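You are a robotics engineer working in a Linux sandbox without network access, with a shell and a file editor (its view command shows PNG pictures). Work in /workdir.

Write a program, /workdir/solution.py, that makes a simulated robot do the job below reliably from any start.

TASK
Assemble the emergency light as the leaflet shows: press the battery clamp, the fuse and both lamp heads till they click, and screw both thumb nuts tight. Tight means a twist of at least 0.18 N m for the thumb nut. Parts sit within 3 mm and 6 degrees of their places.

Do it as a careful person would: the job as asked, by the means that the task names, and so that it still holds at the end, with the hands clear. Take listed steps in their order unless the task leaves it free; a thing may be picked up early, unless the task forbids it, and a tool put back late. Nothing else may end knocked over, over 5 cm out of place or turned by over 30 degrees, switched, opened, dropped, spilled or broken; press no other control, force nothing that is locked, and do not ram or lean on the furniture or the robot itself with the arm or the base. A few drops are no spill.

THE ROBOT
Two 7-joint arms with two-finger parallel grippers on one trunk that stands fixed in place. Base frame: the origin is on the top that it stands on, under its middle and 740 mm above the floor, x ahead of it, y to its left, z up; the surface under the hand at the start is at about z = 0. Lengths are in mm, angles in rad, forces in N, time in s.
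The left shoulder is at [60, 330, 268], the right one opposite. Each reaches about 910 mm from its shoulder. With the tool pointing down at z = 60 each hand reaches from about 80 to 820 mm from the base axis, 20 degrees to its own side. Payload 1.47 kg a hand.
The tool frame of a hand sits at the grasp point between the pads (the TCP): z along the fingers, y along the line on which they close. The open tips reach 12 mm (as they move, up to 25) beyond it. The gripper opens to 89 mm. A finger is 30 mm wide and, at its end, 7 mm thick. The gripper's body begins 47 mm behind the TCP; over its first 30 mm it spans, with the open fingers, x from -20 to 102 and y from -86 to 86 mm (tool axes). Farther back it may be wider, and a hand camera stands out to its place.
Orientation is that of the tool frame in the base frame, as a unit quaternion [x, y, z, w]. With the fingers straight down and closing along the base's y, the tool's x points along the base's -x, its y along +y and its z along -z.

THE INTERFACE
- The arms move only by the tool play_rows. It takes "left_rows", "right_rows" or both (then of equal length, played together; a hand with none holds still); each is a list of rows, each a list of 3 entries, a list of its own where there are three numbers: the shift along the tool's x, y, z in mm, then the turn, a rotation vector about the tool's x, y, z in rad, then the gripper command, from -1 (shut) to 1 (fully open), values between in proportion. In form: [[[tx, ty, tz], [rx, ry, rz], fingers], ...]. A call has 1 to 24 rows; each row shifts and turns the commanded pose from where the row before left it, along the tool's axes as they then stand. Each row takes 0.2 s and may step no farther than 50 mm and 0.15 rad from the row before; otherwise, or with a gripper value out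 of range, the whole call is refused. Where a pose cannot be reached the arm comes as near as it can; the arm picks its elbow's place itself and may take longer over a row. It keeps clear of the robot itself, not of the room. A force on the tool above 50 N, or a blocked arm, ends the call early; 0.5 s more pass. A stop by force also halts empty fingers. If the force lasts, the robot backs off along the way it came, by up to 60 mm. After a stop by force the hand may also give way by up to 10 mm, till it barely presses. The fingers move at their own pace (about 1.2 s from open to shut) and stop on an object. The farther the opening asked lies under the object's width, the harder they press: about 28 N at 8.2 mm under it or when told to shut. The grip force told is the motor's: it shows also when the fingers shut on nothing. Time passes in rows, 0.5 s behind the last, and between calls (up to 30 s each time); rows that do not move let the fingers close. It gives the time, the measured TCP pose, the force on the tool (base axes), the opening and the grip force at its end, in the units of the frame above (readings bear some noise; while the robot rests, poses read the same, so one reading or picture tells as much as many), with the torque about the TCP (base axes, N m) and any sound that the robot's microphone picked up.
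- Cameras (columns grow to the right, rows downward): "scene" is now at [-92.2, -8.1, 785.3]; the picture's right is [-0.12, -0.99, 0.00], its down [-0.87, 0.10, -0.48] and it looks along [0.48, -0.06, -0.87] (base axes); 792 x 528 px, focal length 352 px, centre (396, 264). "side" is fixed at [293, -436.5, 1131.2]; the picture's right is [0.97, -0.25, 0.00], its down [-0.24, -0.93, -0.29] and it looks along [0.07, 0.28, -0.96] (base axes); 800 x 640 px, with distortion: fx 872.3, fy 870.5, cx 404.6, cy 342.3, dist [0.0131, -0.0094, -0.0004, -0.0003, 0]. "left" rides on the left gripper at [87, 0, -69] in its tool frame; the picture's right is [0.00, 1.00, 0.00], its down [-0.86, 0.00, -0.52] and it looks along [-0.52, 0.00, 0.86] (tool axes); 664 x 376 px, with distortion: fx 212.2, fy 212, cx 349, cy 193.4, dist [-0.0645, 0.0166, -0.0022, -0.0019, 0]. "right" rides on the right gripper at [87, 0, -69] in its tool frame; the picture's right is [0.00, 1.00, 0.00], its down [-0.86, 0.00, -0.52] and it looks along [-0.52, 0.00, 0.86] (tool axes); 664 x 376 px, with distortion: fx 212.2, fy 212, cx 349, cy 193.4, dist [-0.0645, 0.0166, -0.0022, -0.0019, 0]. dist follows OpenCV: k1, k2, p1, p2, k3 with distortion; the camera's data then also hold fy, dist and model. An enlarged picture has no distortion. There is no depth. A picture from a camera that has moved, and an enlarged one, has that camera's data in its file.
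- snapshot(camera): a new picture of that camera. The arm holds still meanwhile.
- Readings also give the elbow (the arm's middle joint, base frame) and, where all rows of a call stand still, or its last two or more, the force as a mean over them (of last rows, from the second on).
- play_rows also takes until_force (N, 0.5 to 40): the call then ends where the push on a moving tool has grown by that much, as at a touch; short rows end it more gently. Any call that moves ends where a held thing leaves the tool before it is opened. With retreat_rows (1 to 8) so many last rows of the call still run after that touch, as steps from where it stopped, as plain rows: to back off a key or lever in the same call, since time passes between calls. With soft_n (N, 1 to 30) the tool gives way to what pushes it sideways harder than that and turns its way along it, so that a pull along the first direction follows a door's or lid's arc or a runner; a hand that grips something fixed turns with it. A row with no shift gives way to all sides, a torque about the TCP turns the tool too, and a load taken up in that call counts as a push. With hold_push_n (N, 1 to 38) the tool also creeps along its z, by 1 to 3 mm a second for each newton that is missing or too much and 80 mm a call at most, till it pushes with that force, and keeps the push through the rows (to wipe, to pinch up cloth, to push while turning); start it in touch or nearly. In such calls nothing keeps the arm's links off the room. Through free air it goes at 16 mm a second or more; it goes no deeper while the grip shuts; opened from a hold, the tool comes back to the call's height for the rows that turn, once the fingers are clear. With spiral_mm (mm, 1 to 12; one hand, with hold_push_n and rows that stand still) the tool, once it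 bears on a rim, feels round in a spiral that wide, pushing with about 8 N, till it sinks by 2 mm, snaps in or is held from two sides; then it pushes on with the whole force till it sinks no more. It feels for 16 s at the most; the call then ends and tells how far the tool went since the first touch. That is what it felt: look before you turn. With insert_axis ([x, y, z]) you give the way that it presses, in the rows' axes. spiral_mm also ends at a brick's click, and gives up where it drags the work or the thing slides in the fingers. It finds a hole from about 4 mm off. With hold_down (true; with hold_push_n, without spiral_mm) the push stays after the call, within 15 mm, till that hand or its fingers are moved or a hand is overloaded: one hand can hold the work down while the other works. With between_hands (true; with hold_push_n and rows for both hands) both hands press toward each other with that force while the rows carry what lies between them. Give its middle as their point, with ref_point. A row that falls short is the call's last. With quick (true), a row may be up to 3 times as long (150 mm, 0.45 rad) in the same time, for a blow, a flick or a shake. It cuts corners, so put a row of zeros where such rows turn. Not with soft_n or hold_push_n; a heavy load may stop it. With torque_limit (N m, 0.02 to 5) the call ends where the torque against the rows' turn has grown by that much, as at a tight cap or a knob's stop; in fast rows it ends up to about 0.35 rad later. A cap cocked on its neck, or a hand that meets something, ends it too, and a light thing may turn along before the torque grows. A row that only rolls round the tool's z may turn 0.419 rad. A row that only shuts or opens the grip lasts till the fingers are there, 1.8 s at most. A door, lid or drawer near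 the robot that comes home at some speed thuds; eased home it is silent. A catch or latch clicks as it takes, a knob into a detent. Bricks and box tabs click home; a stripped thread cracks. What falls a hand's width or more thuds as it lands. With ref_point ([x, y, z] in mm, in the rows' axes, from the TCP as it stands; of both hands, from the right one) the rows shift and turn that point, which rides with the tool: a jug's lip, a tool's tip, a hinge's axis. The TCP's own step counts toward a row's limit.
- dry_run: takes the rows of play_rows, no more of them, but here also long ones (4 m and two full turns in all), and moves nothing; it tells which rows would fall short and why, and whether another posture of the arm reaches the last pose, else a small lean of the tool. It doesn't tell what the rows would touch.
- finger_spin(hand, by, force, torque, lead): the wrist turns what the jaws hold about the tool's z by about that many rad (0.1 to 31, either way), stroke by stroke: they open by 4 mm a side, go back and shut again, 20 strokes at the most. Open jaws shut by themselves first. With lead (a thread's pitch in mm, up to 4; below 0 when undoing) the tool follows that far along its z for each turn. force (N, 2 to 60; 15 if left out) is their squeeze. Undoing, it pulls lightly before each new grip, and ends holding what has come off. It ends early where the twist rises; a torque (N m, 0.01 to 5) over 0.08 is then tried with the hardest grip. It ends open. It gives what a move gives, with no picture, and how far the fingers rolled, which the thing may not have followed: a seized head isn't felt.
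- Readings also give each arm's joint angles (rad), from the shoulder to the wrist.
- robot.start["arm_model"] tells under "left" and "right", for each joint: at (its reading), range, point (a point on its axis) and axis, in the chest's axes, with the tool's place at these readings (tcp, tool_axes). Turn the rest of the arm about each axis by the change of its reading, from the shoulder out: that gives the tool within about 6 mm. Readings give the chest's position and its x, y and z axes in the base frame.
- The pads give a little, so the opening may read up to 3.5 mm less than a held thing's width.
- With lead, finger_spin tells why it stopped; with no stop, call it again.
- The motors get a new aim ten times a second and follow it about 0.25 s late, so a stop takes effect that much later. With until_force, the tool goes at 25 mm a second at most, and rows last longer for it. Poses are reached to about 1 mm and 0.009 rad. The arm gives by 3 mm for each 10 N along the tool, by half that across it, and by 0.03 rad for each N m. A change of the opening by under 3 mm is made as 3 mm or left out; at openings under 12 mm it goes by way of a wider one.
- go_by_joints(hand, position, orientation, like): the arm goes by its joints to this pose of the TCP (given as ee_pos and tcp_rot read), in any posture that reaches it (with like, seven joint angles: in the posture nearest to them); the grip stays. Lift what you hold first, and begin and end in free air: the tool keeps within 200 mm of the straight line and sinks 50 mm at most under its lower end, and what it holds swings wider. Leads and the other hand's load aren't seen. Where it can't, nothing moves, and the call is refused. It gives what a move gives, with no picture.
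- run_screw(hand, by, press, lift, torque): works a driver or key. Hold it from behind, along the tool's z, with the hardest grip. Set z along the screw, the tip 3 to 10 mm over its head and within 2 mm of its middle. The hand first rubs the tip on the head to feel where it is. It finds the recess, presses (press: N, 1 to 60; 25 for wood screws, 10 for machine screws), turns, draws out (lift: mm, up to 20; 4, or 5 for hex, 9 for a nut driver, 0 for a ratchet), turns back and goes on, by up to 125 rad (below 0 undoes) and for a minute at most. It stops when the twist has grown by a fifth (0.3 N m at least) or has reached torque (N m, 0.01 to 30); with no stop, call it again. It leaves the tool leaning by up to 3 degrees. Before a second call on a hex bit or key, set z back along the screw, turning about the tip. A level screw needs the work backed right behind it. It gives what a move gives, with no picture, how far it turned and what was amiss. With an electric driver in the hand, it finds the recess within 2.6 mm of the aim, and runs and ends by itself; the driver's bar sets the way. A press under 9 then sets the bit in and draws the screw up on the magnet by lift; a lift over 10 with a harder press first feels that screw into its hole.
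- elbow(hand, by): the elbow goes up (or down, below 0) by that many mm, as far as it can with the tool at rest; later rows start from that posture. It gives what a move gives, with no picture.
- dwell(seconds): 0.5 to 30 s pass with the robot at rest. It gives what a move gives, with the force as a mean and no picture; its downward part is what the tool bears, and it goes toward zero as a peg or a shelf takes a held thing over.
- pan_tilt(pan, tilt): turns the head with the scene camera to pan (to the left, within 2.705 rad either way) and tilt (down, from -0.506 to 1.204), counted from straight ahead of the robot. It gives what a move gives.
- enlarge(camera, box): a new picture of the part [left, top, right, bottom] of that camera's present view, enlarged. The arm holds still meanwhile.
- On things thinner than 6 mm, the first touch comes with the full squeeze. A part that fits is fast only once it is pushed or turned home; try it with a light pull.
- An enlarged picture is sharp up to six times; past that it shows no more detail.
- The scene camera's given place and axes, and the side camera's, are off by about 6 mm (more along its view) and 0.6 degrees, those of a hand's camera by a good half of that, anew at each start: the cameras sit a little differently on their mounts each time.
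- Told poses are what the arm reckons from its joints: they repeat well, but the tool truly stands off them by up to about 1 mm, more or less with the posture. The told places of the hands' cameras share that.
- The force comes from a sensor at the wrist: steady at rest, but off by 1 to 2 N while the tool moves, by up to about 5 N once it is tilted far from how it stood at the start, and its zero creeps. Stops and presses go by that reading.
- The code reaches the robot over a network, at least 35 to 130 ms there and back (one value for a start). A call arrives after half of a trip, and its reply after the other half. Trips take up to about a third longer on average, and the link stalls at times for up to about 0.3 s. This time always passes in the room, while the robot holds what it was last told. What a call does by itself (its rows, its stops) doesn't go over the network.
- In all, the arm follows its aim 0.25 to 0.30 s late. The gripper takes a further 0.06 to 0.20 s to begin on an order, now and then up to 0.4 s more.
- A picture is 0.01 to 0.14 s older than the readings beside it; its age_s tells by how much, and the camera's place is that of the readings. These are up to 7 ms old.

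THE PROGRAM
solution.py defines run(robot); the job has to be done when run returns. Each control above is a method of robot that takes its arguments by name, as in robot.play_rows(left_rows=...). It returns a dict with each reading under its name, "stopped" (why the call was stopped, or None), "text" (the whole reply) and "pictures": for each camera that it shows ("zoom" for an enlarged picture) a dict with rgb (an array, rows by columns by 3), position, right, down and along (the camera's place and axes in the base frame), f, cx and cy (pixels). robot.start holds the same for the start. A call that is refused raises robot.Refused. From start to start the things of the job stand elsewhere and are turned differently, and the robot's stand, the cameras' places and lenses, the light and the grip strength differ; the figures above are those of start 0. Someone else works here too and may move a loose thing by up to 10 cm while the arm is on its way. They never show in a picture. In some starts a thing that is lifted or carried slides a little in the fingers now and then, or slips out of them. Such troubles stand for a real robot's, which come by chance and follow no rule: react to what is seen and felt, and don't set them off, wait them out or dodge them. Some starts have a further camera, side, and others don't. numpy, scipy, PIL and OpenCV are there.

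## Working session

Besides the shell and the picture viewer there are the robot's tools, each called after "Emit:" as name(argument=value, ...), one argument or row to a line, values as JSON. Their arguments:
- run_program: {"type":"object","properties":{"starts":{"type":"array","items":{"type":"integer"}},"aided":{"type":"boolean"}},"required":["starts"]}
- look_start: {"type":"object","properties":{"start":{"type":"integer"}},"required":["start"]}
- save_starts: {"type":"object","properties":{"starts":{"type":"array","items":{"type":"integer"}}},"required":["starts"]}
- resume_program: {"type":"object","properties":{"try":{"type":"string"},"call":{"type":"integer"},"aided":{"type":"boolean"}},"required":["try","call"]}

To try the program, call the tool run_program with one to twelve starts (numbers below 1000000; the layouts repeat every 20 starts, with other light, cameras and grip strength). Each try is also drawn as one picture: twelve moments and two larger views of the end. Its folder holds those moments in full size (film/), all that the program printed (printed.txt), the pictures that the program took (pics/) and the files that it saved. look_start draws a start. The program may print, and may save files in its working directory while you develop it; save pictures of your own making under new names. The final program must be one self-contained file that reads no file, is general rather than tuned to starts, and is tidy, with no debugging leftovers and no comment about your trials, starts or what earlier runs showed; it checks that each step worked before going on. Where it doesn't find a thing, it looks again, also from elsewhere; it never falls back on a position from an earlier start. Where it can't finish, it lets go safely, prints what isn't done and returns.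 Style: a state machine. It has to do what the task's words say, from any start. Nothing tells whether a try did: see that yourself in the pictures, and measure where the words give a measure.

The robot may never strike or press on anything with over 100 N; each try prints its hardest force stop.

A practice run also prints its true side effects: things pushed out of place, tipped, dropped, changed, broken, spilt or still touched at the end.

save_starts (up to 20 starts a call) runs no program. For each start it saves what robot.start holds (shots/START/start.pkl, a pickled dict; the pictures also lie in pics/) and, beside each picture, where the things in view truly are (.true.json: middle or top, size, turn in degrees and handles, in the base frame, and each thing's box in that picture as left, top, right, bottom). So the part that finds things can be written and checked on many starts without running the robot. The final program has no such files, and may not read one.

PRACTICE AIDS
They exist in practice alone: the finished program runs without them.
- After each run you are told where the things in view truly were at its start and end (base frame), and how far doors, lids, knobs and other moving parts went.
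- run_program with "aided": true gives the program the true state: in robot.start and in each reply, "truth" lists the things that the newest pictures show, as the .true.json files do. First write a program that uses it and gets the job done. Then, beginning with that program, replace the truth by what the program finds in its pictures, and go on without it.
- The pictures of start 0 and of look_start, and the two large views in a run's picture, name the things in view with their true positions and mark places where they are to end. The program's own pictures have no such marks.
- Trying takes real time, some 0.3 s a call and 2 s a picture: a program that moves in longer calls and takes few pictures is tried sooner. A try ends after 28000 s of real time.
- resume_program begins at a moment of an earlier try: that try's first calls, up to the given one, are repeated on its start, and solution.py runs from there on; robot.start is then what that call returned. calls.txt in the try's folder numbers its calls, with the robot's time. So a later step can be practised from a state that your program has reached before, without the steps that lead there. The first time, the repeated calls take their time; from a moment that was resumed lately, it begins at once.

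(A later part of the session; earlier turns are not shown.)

```bash
cd /workdir && ls -la . src dev && cat build.sh && cat src/p00_head.py src/p10_geom.py src/p15_parts.py
```

```text
.:
total 112
drwxr-xr-x  9 agent agent  4096 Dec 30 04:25 .
drwxr-xr-x 22 root  root   4096 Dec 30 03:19 ..
-rwxr-xr-x  1 agent agent   226 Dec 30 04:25 build.sh
drwxr-xr-x  2 agent agent  4096 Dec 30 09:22 dev
drwxr-xr-x  2 agent agent  4096 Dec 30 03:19 pics
drwxr-xr-x 41 agent agent  4096 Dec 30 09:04 runs
drwxr-xr-x 22 agent agent  4096 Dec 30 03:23 shots
-rw-r--r--  1 agent agent 70489 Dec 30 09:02 solution.py
drwxr-xr-x  2 agent agent  4096 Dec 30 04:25 src
drwxr-xr-x  3 agent agent  4096 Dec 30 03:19 start0
drwxr-xr-x  2 agent agent  4096 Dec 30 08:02 tmp

dev:
total 112
drwxr-xr-x 2 agent agent 4096 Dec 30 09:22 .
drwxr-xr-x 9 agent agent 4096 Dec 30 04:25 ..
-rw-r--r-- 1 agent agent 3344 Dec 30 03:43 adjust.py
-rw-r--r-- 1 agent agent 4529 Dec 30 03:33 base.py
-rwxr-xr-x 1 agent agent  243 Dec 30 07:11 brief.sh
-rw-r--r-- 1 agent agent 1698 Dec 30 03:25 cam.py
-rw-r--r-- 1 agent agent 4388 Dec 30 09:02 dropexp.py
-rw-r--r-- 1 agent agent  432 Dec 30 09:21 drops.py
-rw-r--r-- 1 agent agent  420 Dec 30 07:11 ed.py
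-rw-r--r-- 1 agent agent 5899 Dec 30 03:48 exp1.py
-rw-r--r-- 1 agent agent 4595 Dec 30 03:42 geo_house.py
-rw-r--r-- 1 agent agent 3021 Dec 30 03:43 geo_parts.py
-rw-r--r-- 1 agent agent 6093 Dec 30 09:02 hooks.py
-rw-r--r-- 1 agent agent 1839 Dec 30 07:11 lib.py
-rw-r--r-- 1 agent agent  653 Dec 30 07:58 shares.py
-rw-r--r-- 1 agent agent  370 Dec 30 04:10 sheet.py
-rw-r--r-- 1 agent agent 1020 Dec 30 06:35 t_mount.py
-rw-r--r-- 1 agent agent 1287 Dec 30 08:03 t_plan.py
-rw-r--r-- 1 agent agent 1019 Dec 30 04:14 t_reach.py
-rw-r--r-- 1 agent agent 1334 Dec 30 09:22 t_recog.py
-rw-r--r-- 1 agent agent  640 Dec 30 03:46 t_spot.py
-rw-r--r-- 1 agent agent  988 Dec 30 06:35 t_track.py
-rw-r--r-- 1 agent agent 1869 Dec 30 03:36 tri1.py

src:
total 84
drwxr-xr-x 2 agent agent  4096 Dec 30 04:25 .
drwxr-xr-x 9 agent agent  4096 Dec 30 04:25 ..
-rw-r--r-- 1 agent agent   209 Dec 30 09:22 p00_head.py
-rw-r--r-- 1 agent agent  7463 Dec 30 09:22 p10_geom.py
-rw-r--r-- 1 agent agent  6478 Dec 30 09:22 p15_parts.py
-rw-r--r-- 1 agent agent  6573 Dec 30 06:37 p20_view.py
-rw-r--r-- 1 agent agent 11255 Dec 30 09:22 p25_fit.py
-rw-r--r-- 1 agent agent  9891 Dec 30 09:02 p30_hand.py
-rw-r--r-- 1 agent agent 20859 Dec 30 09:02 p40_job.py
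#!/bin/bash
cd /workdir
if [ "$1" = final ]; then cat src/p*.py > solution.py; else cat src/p*.py dev/hooks.py "$@" > solution.py; fi
python3 -c "import ast;ast.parse(open('/workdir/solution.py').read())" && wc -l solution.py
import functools
import itertools
import math
import re
from types import SimpleNamespace

import cv2
import numpy as np
from scipy.optimize import least_squares
from scipy.spatial.transform import Rotation


# ---------------------------------------------------------------- geometry

SKY = np.array([0.0, 0.0, 5000.0])


def pose(p=(0, 0, 0), R=None):
    T = np.eye(4)
    T[:3, 3] = p
    if R is not None:
        T[:3, :3] = R
    return T


def rot(v):
    return cv2.Rodrigues(np.asarray(v, float))[0]


def rotvec(R):
    return Rotation.from_matrix(R[:3, :3]).as_rotvec()


def flat(x, y, z, yaw=0.0):
    """Pose of something upright."""
    return pose((x, y, z), rot((0, 0, yaw)))


def twist(v):
    """Pose from a shift (first three numbers) and a rotation vector."""
    return pose(v[:3], rot(v[3:6]))


def inv(T):
    return pose(-T[:3, :3].T @ T[:3, 3], T[:3, :3].T)


def apply(T, P):
    return np.asarray(P, float) @ T[:3, :3].T + T[:3, 3]


def yaw_of(T):
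    return math.atan2(T[1, 0], T[0, 0])


def tilt_of(T):
    return math.acos(min(1.0, max(-1.0, T[2, 2])))


def wrap(a, period=2 * math.pi):
    return (a + period / 2) % period - period / 2


def raised(T, height):
    return pose(T[:3, 3] + (0, 0, height), T[:3, :3])


def corners(T, sx, sy, z0, z1):
    return apply(T, list(itertools.product((-sx / 2, sx / 2), (-sy / 2, sy / 2), (z0, z1))))


def unit(v):
    return v / np.maximum(np.linalg.norm(v, axis=-1, keepdims=True), 1e-9)


class Shape:
    """Edge samples of a rigid thing, and the solids that can hide edges."""

    def __init__(self, spacing=2.0):
        self.spacing = spacing
        self.rows, self.boxes, self.drums = [], [], []
        self._table = None

    def _add(self, points, tangents, radius=0.0, side=0.0, n1=(0, 0, 0), n2=(0, 0, 0), weight=1.0):
        row = np.zeros((len(points), 15))
        row[:, :3], row[:, 3:6] = points, tangents
        row[:, 6], row[:, 7], row[:, 8:11], row[:, 11:14], row[:, 14] = radius, side, n1, n2, weight
        self.rows.append(row)
        self._table = None

    def _steps(self, length, least=3):
        n = max(least, int(round(length / self.spacing)))
        return (np.arange(n) + 0.5) / n

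    def line(self, a, b, **kw):
        a, b = np.array(a, float), np.array(b, float)
        t = self._steps(np.linalg.norm(b - a))[:, None]
        self._add(a + (b - a) * t, unit(b - a), **kw)

    def rect(self, x, y, z, sx, sy, **kw):
        c = [(x - sx / 2, y - sy / 2, z), (x + sx / 2, y - sy / 2, z),
             (x + sx / 2, y + sy / 2, z), (x - sx / 2, y + sy / 2, z)]
        for i in range(4):
            self.line(c[i], c[(i + 1) % 4], **kw)

    def ring(self, x, y, z, r, **kw):
        a = 2 * math.pi * self._steps(2 * math.pi * r, 12)
        zero = np.zeros_like(a)
        self._add(np.stack([x + r * np.cos(a), y + r * np.sin(a), z + zero], 1),
                  np.stack([-np.sin(a), np.cos(a), zero], 1), **kw)

    def solid(self, x, y, z0, z1, sx, sy):
        self.boxes.append(((x - sx / 2, y - sy / 2, z0), (x + sx / 2, y + sy / 2, z1)))

    def box(self, x, y, z0, z1, sx, sy, fillet=0.0, foot=True, weight=1.0):
        self.solid(x, y, z0, z1, sx, sy)
        middle = np.array([x, y, (z0 + z1) / 2])
        half = np.array([sx, sy, z1 - z0]) / 2 - fillet
        axes = np.eye(3)
        for k in range(3):
            i, j = (k + 1) % 3, (k + 2) % 3
            for si, sj in itertools.product((-1, 1), repeat=2):
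                n1, n2 = si * axes[i], sj * axes[j]
                if foot or n1[2] + n2[2] >= 0:
                    c = middle + n1 * half[i] + n2 * half[j]
                    self.line(c - axes[k] * half[k], c + axes[k] * half[k],
                              radius=fillet, n1=n1, n2=n2, weight=weight)

    def drum(self, x, y, z0, z1, r0, r1=None, outline=True, weight=1.0):
        """A cylinder or cone along z, with its two outline edges."""
        r1 = r0 if r1 is None else r1
        self.drums.append((x, y, z0, z1, min(r0, r1)))
        if outline:
            t = self._steps(z1 - z0)
            centres = np.stack([x + 0 * t, y + 0 * t, z0 + (z1 - z0) * t], 1)
            for side in (-1, 1):
                self._add(centres, (0, 0, 1), radius=r0 + (r1 - r0) * t, side=side,
                          n1=((r1 - r0) / (z1 - z0), 0, 0), weight=weight)

    def include(self, other, shift=(0, 0, 0), weight=1.0):
        """Take in another shape, shifted."""
        for row in other.rows:
            row = row.copy()
            row[:, :3] += shift
            row[:, 14] *= weight
            self.rows.append(row)
        self.boxes += [(np.add(lo, shift), np.add(hi, shift)) for lo, hi in other.boxes]
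        self.drums += [(x + shift[0], y + shift[1], z0 + shift[2], z1 + shift[2], r)
                       for x, y, z0, z1, r in other.drums]
        self._table = None
        return self

    def edges(self, eye):
        """Points, tangents and weights of the edges as seen from eye (in the thing's frame)."""
        if self._table is None:
            self._table = np.concatenate(self.rows)
        e = self._table
        P, T, r, side, weight = e[:, :3].copy(), e[:, 3:6].copy(), e[:, 6], e[:, 7], e[:, 14].copy()
        to_eye = eye - P
        along = np.sum(to_eye * T, 1)
        across = to_eye - along[:, None] * T
        dist = np.maximum(np.linalg.norm(across, axis=1), 1e-6)
        toward = across / dist[:, None]
        sideways = np.cross(T, toward)
        k = np.flatnonzero(side != 0)
        if len(k):
            slope = e[k, 8]
            c = (r[k] + slope * along[k]) / dist[k]
            weight[k[np.abs(c) > 0.95]] = 0
            c = np.clip(c, -0.95, 0.95)
            m = toward[k] * c[:, None] + sideways[k] * (side[k] * np.sqrt(1 - c * c))[:, None]
            P[k] += m * r[k, None]
            T[k] = unit(T[k] + m * slope[:, None])
        k = np.flatnonzero((side == 0) & np.any(e[:, 11:14] != 0, axis=1))
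        if len(k):
            n1, n2 = e[k, 8:11], e[k, 11:14]
            f1, f2 = np.sum(n1 * toward[k], 1), np.sum(n2 * toward[k], 1)
            out = unit(n1 + n2)
            m = sideways[k] * np.sign(np.sum(sideways[k] * out, 1))[:, None]
            crease = (f1 > 0) & (f2 > 0)
            m[crease] = out[crease]
            P[k] += m * r[k, None]
            weight[k[crease]] *= np.where(np.minimum(f1, f2)[crease] > 0.15, 0.4, 0.0)
            weight[k[(f1 <= 0) & (f2 <= 0)]] = 0
        return P, T, weight

    def points(self):
        """Points all over the thing."""
        return np.concatenate([self.edges(np.roll(SKY, k))[0] for k in (1, 2)])

    def hides(self, P, eye, grow):
        """Which points lie behind a solid, the solids being grown by so many mm."""
        d = eye - P
        d = np.where(np.abs(d) < 1e-9, 1e-9, d)
        hidden = np.zeros(len(P), bool)
        for lo, hi in self.boxes:
            a, b = (np.array(lo) - grow - P) / d, (np.array(hi) + grow - P) / d
            enter, leave = np.minimum(a, b).max(1), np.maximum(a, b).min(1)
            hidden |= np.maximum(enter, 0) < np.minimum(leave, 1)
        for x, y, z0, z1, r in self.drums:
            o = P[:, :2] - (x, y)
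            A, B = np.sum(d[:, :2] ** 2, 1), np.sum(o * d[:, :2], 1)
            disc = B * B - A * (np.sum(o * o, 1) - (r + grow) ** 2)
            root = np.sqrt(np.maximum(disc, 0))
            a, b = (z0 - grow - P[:, 2]) / d[:, 2], (z1 + grow - P[:, 2]) / d[:, 2]
            enter = np.maximum((-B - root) / A, np.minimum(a, b))
            leave = np.minimum((-B + root) / A, np.maximum(a, b))
            hidden |= (disc > 0) & (np.maximum(enter, 0) < np.minimum(leave, 1))
        return hidden


# ---------------------------------------------------------------- the kit
# Each thing's frame has its origin in the middle of its foot, x along the housing, z up.

WALL_TOP, STUD_X, STUD_TOP, SOCKET_X, SOCKET_TOP = 30.0, 82.0, 74.0, 128.0, 40.0
TRAY_FLOOR = 4.0


def housing_shape():
    s = Shape(3.0)
    s.rect(0, 0, WALL_TOP, 310, 90.15)
    s.rect(0, 0, WALL_TOP, 304, 84.2)
    s.solid(0, 0, 0, 5, 310, 90)
    for k in (-1, 1):
        s.solid(0, k * 43.5, 0, WALL_TOP, 310, 3)
        s.solid(k * 153.5, 0, 0, WALL_TOP, 3, 90)
        s.drum(k * SOCKET_X, 0, 6, SOCKET_TOP - 1, 9.85)
        s.ring(k * SOCKET_X, 0, 6, 9.85, weight=0.5)
        s.ring(k * SOCKET_X, 0, SOCKET_TOP, 7.35, weight=0.5)
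        s.drum(k * STUD_X, 0, 6, 60, 2.9, outline=False)
        s.drum(k * STUD_X, 0, 60, STUD_TOP - 1, 2.9, weight=0.5)
        s.ring(k * STUD_X, 0, STUD_TOP, 2.0, weight=0.5)
        s.solid(-40, k * 15.4, 0, 22, 65.8, 3)
        s.solid(-40 + k * 31.4, 0, 0, 22, 3, 33.8)
        s.ring(41 + k * 21, -19, 12, 4.8)
    s.rect(-40, 0, 22, 65.8, 33.8)
    s.rect(-40, 0, 22, 60.1, 28.1)
    s.rect(-40, 0, 6.1, 65.8, 33.8, weight=0.5)
    s.drum(0, 0, 6, 30, 7.93)
    s.ring(0, 0, 30, 7.93)
    s.ring(0, 0, 30, 5.5)
    s.rect(41, 19, 11.9, 47.8, 6)
    return s


def battery_shape():
    s = Shape(1.5)
    s.box(0, 0, 0, 43.8, 55.75, 23.65, 0.9, weight=0.7)
    for k in (-1, 1):
        s.rect(k * 20, 0, 44.7, 8.2, 6.2, weight=2.5)
    return s


def clamp_shape():
    s = Shape(1.5)
    s.box(0, 0, 28.4, 31.4, 16, 33, 0.6, foot=False)
    for k in (-1, 1):
        s.box(0, k * 14.55, 0, 28.4, 16, 3.9, 0.6)
    return s


def board_shape():
    s = Shape(1.5)
    s.box(0, 0, 0, 2, 55.9, 49.85, foot=False)
    s.box(0, 12, 2, 27.9, 25.8, 17.9, 0.5, foot=False)
    s.box(0, 12, 6.7, 23.2, 13.4, 21, 1.0, weight=0.3)
    s.box(0, -16, 2, 12.1, 22.6, 10)
    s.rect(0, -16, 12.1, 18.6, 6.1)
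    for k in (-1, 1):
        s.ring(k * 21, -19, 2, 2.5)
    return s


def fuse_shape(whole):
    s = Shape(0.6)
    s.box(0, 0, 7, 20.5, 18.9, 5.1, 0.35)
    if whole:
        for k in (-1, 1):
            s.box(k * 4.6, 0, 0, 7, 4.8, 0.8, weight=0.5)
    return s


def plunger_shape(whole):
    s = Shape(1.0)
    s.drum(0, 0, 14, 45, 5.95)
    s.drum(0, 0, 45, 48, 5.95, 4.2)
    s.ring(0, 0, 48, 4.2, weight=0.6)
    if whole:
        s.ring(0, 0, 14, 5.95)
        s.drum(0, 0, 1, 14, 4.0)
        s.drum(0, 0, 0, 1, 3.2, outline=False)
        s.ring(0, 0, 0, 3.2)
    return s


def cover_shape():
    s = Shape(3.0)
    s.box(0, 0, 0, 9, 317.2, 97.3, foot=False)
    s.box(0, 0, 9, 35, 190, 55.9)
    s.ring(0, 0, 35, 7.05)
    for k in (-1, 1):
        s.ring(k * STUD_X, 0, 35, 3.5)
        s.ring(k * SOCKET_X, 0, 9, 11.05)
    return s


def nut_shape():
    s = Shape(1.0)
    s.ring(0, 0, 14.1, 3.15)
    s.ring(0, 0, 14.1, 11.75, weight=0.5)
    s.drum(0, 0, 4, 13, 12.6, weight=0.5)
    s.ring(0, 0, 4, 12.5, weight=0.4)
    s.drum(0, 0, 0, 4, 6.9)
    s.ring(0, 0, 0, 6.9)
    s.ring(0, 0, 0, 3.15)
    return s


def lamp_shape(whole):
    s = Shape(1.5)
    s.ring(0, 0, 56.1, 26.05)
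    s.ring(0, 0, 57.05, 22.45)
    s.ring(0, 0, 58.3, 6.77)
    s.drum(0, 0, 43, 56.1, 26.05)
    s.drum(0, 0, 33, 43, 21, 26, outline=whole)
    s.drum(0, 0, 15, 26, 10, outline=whole)
    if whole:
        s.drum(0, 0, 26, 33, 10, 21)
        s.ring(0, 0, 15, 10)
        s.drum(0, 0, 1, 15, 5.8)
        s.drum(0, 0, 0, 1, 5.0, outline=False)
        s.ring(0, 0, 0, 5.0, weight=2.0)
    return s


def tip_reach(gap):
    """How far the finger tips stand beyond the TCP at an opening (they swing on 55 mm links)."""
    return math.sqrt(55.0 ** 2 - (gap / 2 - 9.0) ** 2) - 30.0


def gripper_shape(gap):
    s, tip = Shape(), tip_reach(gap)
    for k in (-1, 1):
        s.solid(0, k * (gap / 2 + 4.6), tip - 16, tip, 24, 7)
        s.solid(0, k * (gap / 2 + 7.1), tip - 45, tip - 12, 31, 12)
        s.solid(0, k * (gap / 2 + 31), -70, tip - 36, 40, 60)
    s.solid(0, 0, -120, -47, 80, 150)
    return s


def lattice(xs, ys, zs):
    return list(itertools.product(xs, ys, zs))


def kind(name, shape, box, turns, colour, core, grip=None, whole=None, floor=TRAY_FLOOR):
    """A kind of thing. box: its size; turns: how often it looks alike in a full turn (0: round);
    core: points in it that have its colour; grip: width, depth below its top and y of the grip;
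    whole: its shape with the end that a holder hides; floor: the height at which it is laid out."""
    width, depth, grip_y = grip or (0, 0, 0)
    return SimpleNamespace(name=name, shape=shape, whole=whole or shape, box=box, size=max(box[:2]), top=box[2],
                           middle=np.array([0, 0, box[2] / 2]), turns=turns, colour=colour, core=core,
                           width=width, depth=depth, grip_y=grip_y, floor=floor)


def resting(thing, R, place):
    """The pose of a thing turned by R, with its middle over a place and its lowest point level with it."""
    x, y, _ = R @ thing.middle
    return pose(np.subtract(place, (x, y, (thing.whole.points() @ R[2]).min())), R)


HOUSING = kind("housing", housing_shape(), (310, 90, WALL_TOP), 1, "grey",
               lattice((-105, -50, 40, 100), (-8, 8), (6,)), floor=0.0)
BATTERY = kind("battery", battery_shape(), (56, 24, 44), 2, "black",
               lattice((-10, 0, 10), (-7, 7), (10, 38)), (24, 22, 0))
CLAMP = kind("battery clamp", clamp_shape(), (16, 33, 31.4), 2, "orange",
             lattice((-4, 4), (-11, 0, 11), (30,)) + lattice((0,), (-14.5, 14.5), (24,)), (33, 19, 0))
BOARD = kind("charger board", board_shape(), (56, 50, 28), 1, "green",
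             lattice((-25, -16, 16, 25), (-10, -5), (1,)), (21, 21, 12))
FUSE = kind("fuse", fuse_shape(False), (19, 5, 20.5), 2, "blue",
            lattice((-6, -2, 2, 6), (0,), (18,)), (5, 12, 0), fuse_shape(True))
PLUNGER = kind("test plunger", plunger_shape(False), (12, 12, 48), 0, "red",
               lattice((-2, 2), (-2, 2), (32, 44)), (12, 15, 0), plunger_shape(True), TRAY_FLOOR + 1)
COVER = kind("cover", cover_shape(), (317, 97, 35), 2, "white",
             lattice((-60, -30, 30, 60), (-8, 8), (33,)), (56, 20, 0), floor=0.0)
NUT = kind("thumb nut", nut_shape(), (26, 26, 14), 0, "black",
           lattice((-6, 6), (-6, 6), (10,)), (25, 11.5, 0))
LAMP = kind("lamp head", lamp_shape(False), (52, 52, 57), 0, "cream",
            lattice((-2, 2), (-2, 2), (56,)) + lattice((-17, 17), (-17, 17), (54,)), (52, 22, 0), lamp_shape(True))
```

```bash
cd /workdir && cat src/p20_view.py src/p25_fit.py
```

```text
# ---------------------------------------------------------------- pictures

def camera_axes(picture):
    return Rotation.from_matrix(np.array([picture["right"], picture["down"], picture["along"]], float).T).as_matrix()


class View:
    """One picture, the pose of its camera and the things known to stand in the way."""

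    def __init__(self, picture, correction=None, blockers=()):
        self.rgb = np.asarray(picture["rgb"])
        self.h, self.w = self.rgb.shape[:2]
        self.told = pose(picture["position"], camera_axes(picture))
        self.T = self.told if correction is None else self.told @ correction
        self.f = np.array([picture["f"], picture.get("fy", picture["f"])], float)
        self.c = np.array([picture["cx"], picture["cy"]], float) - 0.5
        self.dist = picture.get("dist")
        self.blockers = list(blockers)
        self._smooth, self._fields = {}, {}

    @property
    def eye(self):
        return self.T[:3, 3]

    def pixels(self, Q):
        """Pixels of points given in the camera's frame."""
        z = np.maximum(Q[..., 2], 1.0)
        x, y = Q[..., 0] / z, Q[..., 1] / z
        if self.dist is not None:
            k1, k2, p1, p2, k3 = self.dist
            r2 = np.minimum(x * x + y * y, 5.0)
            s = 1 + r2 * (k1 + r2 * (k2 + r2 * k3))
            x, y = (x * s + 2 * p1 * x * y + p2 * (r2 + 2 * x * x),
                    y * s + p1 * (r2 + 2 * y * y) + 2 * p2 * x * y)
        return np.stack([x, y], -1) * self.f + self.c

    def project(self, P):
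        return self.pixels(apply(inv(self.T), P))

    def inside(self, uv, margin=2):
        return ((uv[..., 0] > margin) & (uv[..., 0] < self.w - 1 - margin)
                & (uv[..., 1] > margin) & (uv[..., 1] < self.h - 1 - margin))

    def scale(self, P):
        """Pixels per mm at a point."""
        return self.f[0] / max(20.0, float((np.asarray(P) - self.eye) @ self.T[:3, 2]))

    def smooth(self, sigma):
        if sigma not in self._smooth:
            self._smooth[sigma] = cv2.GaussianBlur(self.rgb.astype(np.float32), (0, 0), sigma)
        return self._smooth[sigma]

    def field(self, sigma):
        if sigma not in self._fields:
            self._fields[sigma] = edge_field(self.smooth(sigma), sigma)
        return self._fields[sigma]

    def blocked(self, P, grow=1.0):
        hidden = np.zeros(len(P), bool)
        for shape, T in self.blockers:
            back = inv(T)
            hidden |= shape.hides(apply(back, P), apply(back, self.eye), grow)
        return hidden

    def edges(self, shape, T):
        """The edges of a shape at pose T that show: points (its frame), pixels, normals, weights."""
        eye = apply(inv(T), self.eye)
        P, tangent, weight = shape.edges(eye)
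        world = apply(T, P)
        uv = self.project(world)
        step = self.project(apply(T, P + 0.2 * tangent)) - uv
        normal = unit(step)[:, ::-1] * (1, -1)
        keep = (weight > 0) & self.inside(uv, 4) & ((world - self.eye) @ self.T[:3, 2] > 15)
        keep &= np.linalg.norm(step, axis=1) > 0.05 * self.scale(T[:3, 3])
        k = np.flatnonzero(keep)
        k = k[~shape.hides(P[k], eye, -0.35)]
        k = k[~self.blocked(world[k])]
        return SimpleNamespace(index=k, P=P[k], uv=uv[k], normal=normal[k], weight=weight[k])

    def find_edges(self, uv, normal, reach):
        """Offset along each normal to the likeliest edge within reach pixels, and its strength."""
        if len(uv) == 0:
            return np.zeros(0), np.zeros(0)
        step = max(0.5, reach / 12)
        n = int(math.ceil(reach / step)) + 2
        s = np.arange(-n, n + 1) * step
        image = self.smooth(1.0 if reach < 10 else 1.5)
        tangent = normal[:, ::-1] * (1, -1)
        profile = 0
        for t in (-3.0, -1.5, 0.0, 1.5, 3.0):
            at = ((uv + t * tangent)[:, None] + s[None, :, None] * normal[:, None]).astype(np.float32)
            profile = profile + cv2.remap(image, at[..., 0], at[..., 1], cv2.INTER_LINEAR,
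                                          borderMode=cv2.BORDER_REPLICATE) / 5
        level = 40 + (profile[:, 2:] + profile[:, :-2]).mean(2) / 2
        g = np.linalg.norm(profile[:, 2:] - profile[:, :-2], axis=2) / (2 * step) * np.sqrt(120 / level)
        left, middle, right, s = g[:, :-2], g[:, 1:-1], g[:, 2:], s[2:-2]
        merit = np.where((middle >= left) & (middle > right), np.sqrt(middle), 0) * np.exp(-(s / reach) ** 2)
        best, rows = merit.argmax(1), np.arange(len(uv))
        a, b, c = left[rows, best], middle[rows, best], right[rows, best]
        shift = np.clip((c - a) / np.maximum(2 * (2 * b - a - c), 1e-6), -0.5, 0.5)
        return s[best] + shift * step, np.where(merit[rows, best] > 0, b, 0.0)


def edge_field(image, sigma):
    """Direction of the colour edge at each pixel, as a doubled angle; length 1 at a clear edge."""
    gx = cv2.Sobel(image, cv2.CV_32F, 1, 0, scale=1 / 8)
    gy = cv2.Sobel(image, cv2.CV_32F, 0, 1, scale=1 / 8)
    xx, xy, yy = (gx * gx).sum(2), (gx * gy).sum(2), (gy * gy).sum(2)
    floor = ((5 + 0.06 * image.mean(2)) / (sigma + 0.7)) ** 2
    return np.dstack([xx - yy, 2 * xy]) / (xx + yy + floor)[..., None]


def doubled(normal):
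    return np.stack([normal[..., 0] ** 2 - normal[..., 1] ** 2, 2 * normal[..., 0] * normal[..., 1]], -1)


def agreement(view, shape, T, moves, sigma, most=260):
    """How well the picture's edges agree with the shape at each pose T @ move (1 at best)."""
    e = view.edges(shape, T)
    if len(e.P) < 8:
        return np.zeros(len(moves))
    k = np.unique(np.linspace(0, len(e.P) - 1, most).astype(int))
    P, want, weight = e.P[k], doubled(e.normal[k]), e.weight[k]
    field, scores = view.field(sigma), []
    for part in np.array_split(inv(view.T) @ T @ moves, 1 + len(moves) // 1500):
        Q = np.einsum("mij,nj->mni", part[:, :3, :3], P) + part[:, None, :3, 3]
        uv = view.pixels(Q).astype(np.float32)
        got = cv2.remap(field, uv[..., 0], uv[..., 1], cv2.INTER_LINEAR)
        scores.append(np.sum(got * want, -1) @ weight / weight.sum())
    return np.concatenate(scores)


def grid(spans, steps):
    """All small moves (shift, rotation vector) on a grid of the given half widths."""
    axes = [np.linspace(-s, s, 2 * int(math.ceil(s / d)) + 1) if s > 0 else np.zeros(1)
            for s, d in zip(spans, steps)]
    v = np.stack(np.meshgrid(*axes, indexing="ij"), -1).reshape(-1, 6)
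    moves = np.tile(np.eye(4), (len(v), 1, 1))
    moves[:, :3, 3], moves[:, :3, :3] = v[:, :3], Rotation.from_rotvec(v[:, 3:]).as_matrix()
    return moves


def colour_match(rgb, colour):
    """Likeness (0 to 1) of pixels to a named colour, lenient to brightness and colour cast."""
    hsv = cv2.cvtColor(np.asarray(rgb, np.float32) / 255, cv2.COLOR_RGB2HSV)
    hue, sat, val = hsv[..., 0], hsv[..., 1], hsv[..., 2]

    def ramp(x, zero, one):
        return np.clip((x - zero) / (one - zero), 0, 1)

    if colour == "black":
        return ramp(sat, 0.5, 0.3) * ramp(val, 0.65, 0.45)
    if colour == "grey":
        return ramp(sat, 0.4, 0.25)
    if colour == "white":
        return ramp(sat, 0.4, 0.25) * ramp(val, 0.25, 0.45)
    if colour == "cream":
        return np.maximum(colour_match(rgb, "white"), colour_match(rgb, "yellow"))
    middle, spread, pale = {"orange": (22, 14, 0.5), "red": (358, 16, 0.4), "yellow": (52, 18, 0.3),
                            "green": (135, 45, 0.22), "blue": (222, 20, 0.55)}[colour]
    return ramp(np.abs(wrap(hue - middle, 360)), 1.6 * spread, 0.8 * spread) * ramp(sat, pale - 0.18, pale)


def colour_at(view, thing, T):
    """How well the thing's core has its colour at pose T (1 where none of it shows)."""
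    P = apply(T, thing.core)
    uv = view.project(P)
    k = view.inside(uv) & ~view.blocked(P)
    if not k.any():
        return 1.0
    u, v = np.round(uv[k]).astype(int).T
    return float(colour_match(view.smooth(1.5)[v, u][None], thing.colour).mean())


def top_view(shape, rest):
    """Points, level normals and weights of the edges that show from above, the shape lying at `rest`."""
    eye = apply(inv(rest), SKY)
    P, tangent, weight = shape.edges(eye)
    tangent = tangent @ rest[:3, :3].T
    k = np.flatnonzero((weight > 0) & ~shape.hides(P, eye, -0.35) & (np.abs(tangent[:, 2]) < 0.7))
    k = k[np.unique(np.linspace(0, len(k) - 1, 90).astype(int))]
    return apply(rest, P[k]), unit(tangent[k, :2])[:, ::-1] * (1, -1), weight[k] / weight[k].sum()


def spot(view, thing, shape, rests, region, cell, count):
    """Guesses (score, pose), best first, for a thing that lies in a region at one of the poses `rests`,
    up to a level shift and turn: `count` for each of them. The picture is sampled every `cell` mm."""
    x0, x1, y0, y1 = region
    pad, nx, ny = int(0.75 * max(thing.box) / cell) + 12, int((x1 - x0) / cell), int((y1 - y0) / cell)
    X, Y = np.meshgrid(x0 + cell * np.arange(-pad, nx + pad), y0 + cell * np.arange(-pad, ny + pad))
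    image = view.smooth(max(0.6, round(0.4 * cell * view.scale(((x0 + x1) / 2, (y0 + y1) / 2, 0)), 1)))

    @functools.lru_cache(None)
    def plan(z):
        """The edges and the thing's colour as they would lie on the level z."""
        uv = view.project(np.dstack([X, Y, np.full_like(X, z)])).astype(np.float32)
        level = cv2.remap(image, uv[..., 0], uv[..., 1], cv2.INTER_LINEAR)
        seen = cv2.erode(view.inside(uv).astype(np.uint8), np.ones((7, 7), np.uint8))
        field = edge_field(cv2.GaussianBlur(level, (0, 0), 0.9), 0.9) * seen[..., None]
        return [*cv2.split(cv2.GaussianBlur(field, (0, 0), 0.7)), colour_match(level, thing.colour)]

    def window(p, layer):
        i, j = pad + round(p[1] / cell), pad + round(p[0] / cell)
        return plan(2 * round(p[2] / 2))[layer][i:i + ny, j:j + nx]

    guesses = []
    for rest in rests:
        P, normal, weight = top_view(shape, rest)
        period = 2 * math.pi if 0.1 < tilt_of(rest) < 3.0 else 2 * math.pi / thing.turns if thing.turns else 1e-3
        best, best_yaw = np.full((ny, nx), -1, np.float32), np.zeros((ny, nx), np.float32)
        for yaw in np.arange(0, period, min(0.2, 4 * cell / max(thing.box))):
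            R = rot((0, 0, yaw))
            edge = np.zeros((ny, nx), np.float32)
            for p, want in zip((P @ R.T).tolist(), (doubled(normal @ R[:2, :2].T) * weight[:, None]).tolist()):
                edge = cv2.scaleAdd(window(p, 0), want[0], cv2.scaleAdd(window(p, 1), want[1], edge))
            core = (apply(rest, thing.core) @ R.T).tolist()
            score = edge * (0.25 + 0.75 * sum(window(p, 2) for p in core) / len(core))
            best_yaw[score > best] = yaw
            best = np.maximum(best, score)
        for _ in range(count):
            i, j = np.unravel_index(best.argmax(), best.shape)
            guesses.append((float(best[i, j]), flat(x0 + cell * j, y0 + cell * i, 0, best_yaw[i, j]) @ rest))
            cv2.circle(best, (int(j), int(i)), int(min(30, max(10, thing.size / 3)) / cell), -1, -1)
    return sorted(guesses, key=lambda guess: -guess[0])


def fit(views, shape, T, frame, loose, start=None, reaches=(6, 4, 3)):
    """Fit a pose to the edges. It may differ from T by about `loose` (shift, turn) along and about
    the axes of `frame`. Gives the pose and the share of the shape's edges that were found,
    counting the poorer of the picture's two directions."""
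    loose, local = np.maximum(np.array(loose, float), 1e-6), inv(frame) @ T
    x = np.zeros(6)
    if start is not None:
        D = inv(frame) @ start @ inv(local)
        x = np.r_[D[:3, 3], rotvec(D)]

    def at(x):
        return frame @ twist(x) @ local

    for reach in reaches:
        seen = []
        for view in views:
            e = view.edges(shape, at(x))
            offset, strength = view.find_edges(e.uv, e.normal, reach)
            k = strength > 1.8
            seen.append((view, e.P[k], e.uv[k] + offset[k, None] * e.normal[k], e.normal[k],
                         e.weight[k] * np.minimum(1, strength[k] / 6)))

        def misses(x):
            return np.concatenate([np.sum((v.project(apply(at(x), P)) - uv) * n, 1) for v, P, uv, n, _ in seen])

        weight = np.concatenate([s[4] for s in seen])
        r = misses(x)
        J = np.stack([(misses(x + d * np.eye(6)[i]) - r) / d for i, d in enumerate([0.01] * 3 + [1e-4] * 3)], 1)
        step = np.zeros(6)
        for width in (reach / 2, reach / 3, 1.0, 1.0, 1.0):
            w = weight / (1 + ((r + J @ step) / width) ** 2) ** 2 / 8
            step = -np.linalg.solve(J.T @ (J * w[:, None]) + np.diag(loose ** -2), J.T @ (w * r) + x / loose ** 2)
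        x = x + step
    found, total, count = np.zeros(2), np.zeros(2), 0
    for view in views:
        e = view.edges(shape, at(x))
        slack = 0.8 + 0.25 * view.scale(frame[:3, 3])
        offset, strength = view.find_edges(e.uv, e.normal, max(4.0, 1.6 * slack))
        near = np.clip(1.6 - np.abs(offset) / slack, 0, 1)
        weight = e.weight[:, None] * e.normal ** 2
        found += (near * np.clip((strength - 1.5) / 2, 0, 1)) @ weight
        total, count = total + weight.sum(0), count + len(offset)
    overall = found.sum() / max(total.sum(), 1e-9)
    return SimpleNamespace(T=at(x), share=float(np.min((found + 2 * overall) / (total + 2))), count=count)


def search(view, shape, T, frame, spans, size, keep=3):
    """Poses near T (within `spans` along and about the axes of `frame`) that suit the picture best."""
    local, scale = inv(frame) @ T, view.scale(frame[:3, 3])
    lever = np.array([1, 1, 1] + [size / 2] * 3)
    spans = np.array(spans, float) * lever
    step = 2.0 / scale
    while np.prod(2 * np.ceil(spans / step) + 1) > 9000:
        step *= 1.15
    poses = [frame]
    while True:
        sigma = min((1.5, 2.5, 4.0, 6.0, 9.0, 14.0), key=lambda s: abs(s - 0.55 * step * scale))
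        moves, scored = grid(spans / lever, step / lever), []
        for F in poses:
            scores = agreement(view, shape, F @ local, inv(local) @ moves @ local, sigma)
            scored += [(scores[i], F @ moves[i]) for i in np.argsort(-scores)[:40]]
        poses = []
        for _, F in sorted(scored, key=lambda s: -s[0]):
            apart = (np.abs(np.r_[D[:3, 3], rotvec(D)] * lever).max() for D in (inv(G) @ F for G in poses))
            if len(poses) < keep and all(a > 1.5 * step for a in apart):
                poses.append(F)
        if step * scale < 3.0:
            return [F @ local for F in poses]
        spans, step = np.where(spans > 0, step, 0), step / 2


def locate(view, shape, T, frame, spans, loose, size):
    """Search around T, then fit; gives the best result."""
    return max((fit([view], shape, T, frame, loose, start) for start in search(view, shape, T, frame, spans, size)),
               key=lambda f: f.share)


def tumbled(thing, floor):
    """Poses of a thing over the origin, on a floor at that height, with every way up."""
    for tilt in np.linspace(0, math.pi, 11) if thing.size < 100 else (0.0, 0.15, math.pi):
        spins = max(1, round(20 * math.sin(tilt) / thing.turns)) if thing.turns else 1
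        for k in range(spins):
            R = rot((tilt, 0, 0)) @ rot((0, 0, 2 * math.pi * k / spins / max(1, thing.turns)))
            yield resting(thing, R, (0, 0, floor))


def recognise(views, thing, place, slack):
    """The pose of a thing that lies anyhow within `slack` mm of a place, and how sure that is (0 to 1)."""
    x, y, floor = place
    guesses = spot(views[0], thing, thing.whole, tumbled(thing, floor), (x - slack, x + slack, y - slack, y + slack),
                   min(4.0, max(thing.box) / 22), 1 if thing.turns else 2)

    def refined(T, reaches):
        middle = pose(apply(T, thing.middle))
        found = fit(views, thing.whole, T, middle, (8, 8, 15, 0.3, 0.3, 0.3), reaches=reaches)
        colour = np.mean([colour_at(view, thing, found.T) for view in views])
        return found.share * min(1.0, 0.4 + colour) * min(1.0, found.count / 60), found.T

    results = []
    for _, T in guesses[:16]:
        ray = unit(views[0].eye - apply(T, thing.middle))
        moves = np.array([inv(T) @ pose(ray * rise) @ T for rise in np.arange(-20, 45, 2.0)])
        depth = sum(agreement(view, thing.whole, T, moves, 4.0) for view in views[1:])
        results.append(refined(T @ moves[depth.argmax()], (16, 12, 8, 6)))
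    results.sort(key=lambda result: -result[0])
    return max((refined(T, (10, 6, 4, 3)) for _, T in results[:5]), key=lambda result: result[0])


def calibrate(views, poses):
    """Where a hand's camera truly sits, from views of the housing (seen at `poses`) from all round.
    Gives the correction to the camera's told pose, the housing's pose and the share of edges that fit."""
    loose = np.array([6, 6, 6, 0.02, 0.02, 0.02, 10, 10, 0.5, 0.002, 0.002, 0.05])
    T0, x = flat(*poses[0][:2, 3], 0, yaw_of(poses[0])), np.zeros(12)
    for reach in (3, 5, 3):
        seen = []
        for view, T in zip(views, poses):
            e = view.edges(HOUSING.shape, T)
            offset, strength = view.find_edges(e.uv, e.normal, reach)
            k = strength > 2.5
            seen.append((view, e.P[k], e.uv[k] + offset[k, None] * e.normal[k], e.normal[k], np.sqrt(e.weight[k])))

        def misses(x):
            return np.concatenate([
                w * np.sum((v.pixels(apply(inv(v.told @ twist(x[:6])) @ T0 @ twist(x[6:]), P)) - uv) * n, 1)
                for v, P, uv, n, w in seen])

        for width in (10.0, 1.0):
            x = least_squares(lambda x: np.r_[misses(x) / 4, x / loose], x, x_scale=loose,
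                              loss="soft_l1", f_scale=width / 4).x
        poses = [T0 @ twist(x[6:])] * len(views)
        for view in views:
            view.T = view.told @ twist(x[:6])
    return twist(x[:6]), poses[0], float(np.mean(np.abs(misses(x)) < 1.5))
```

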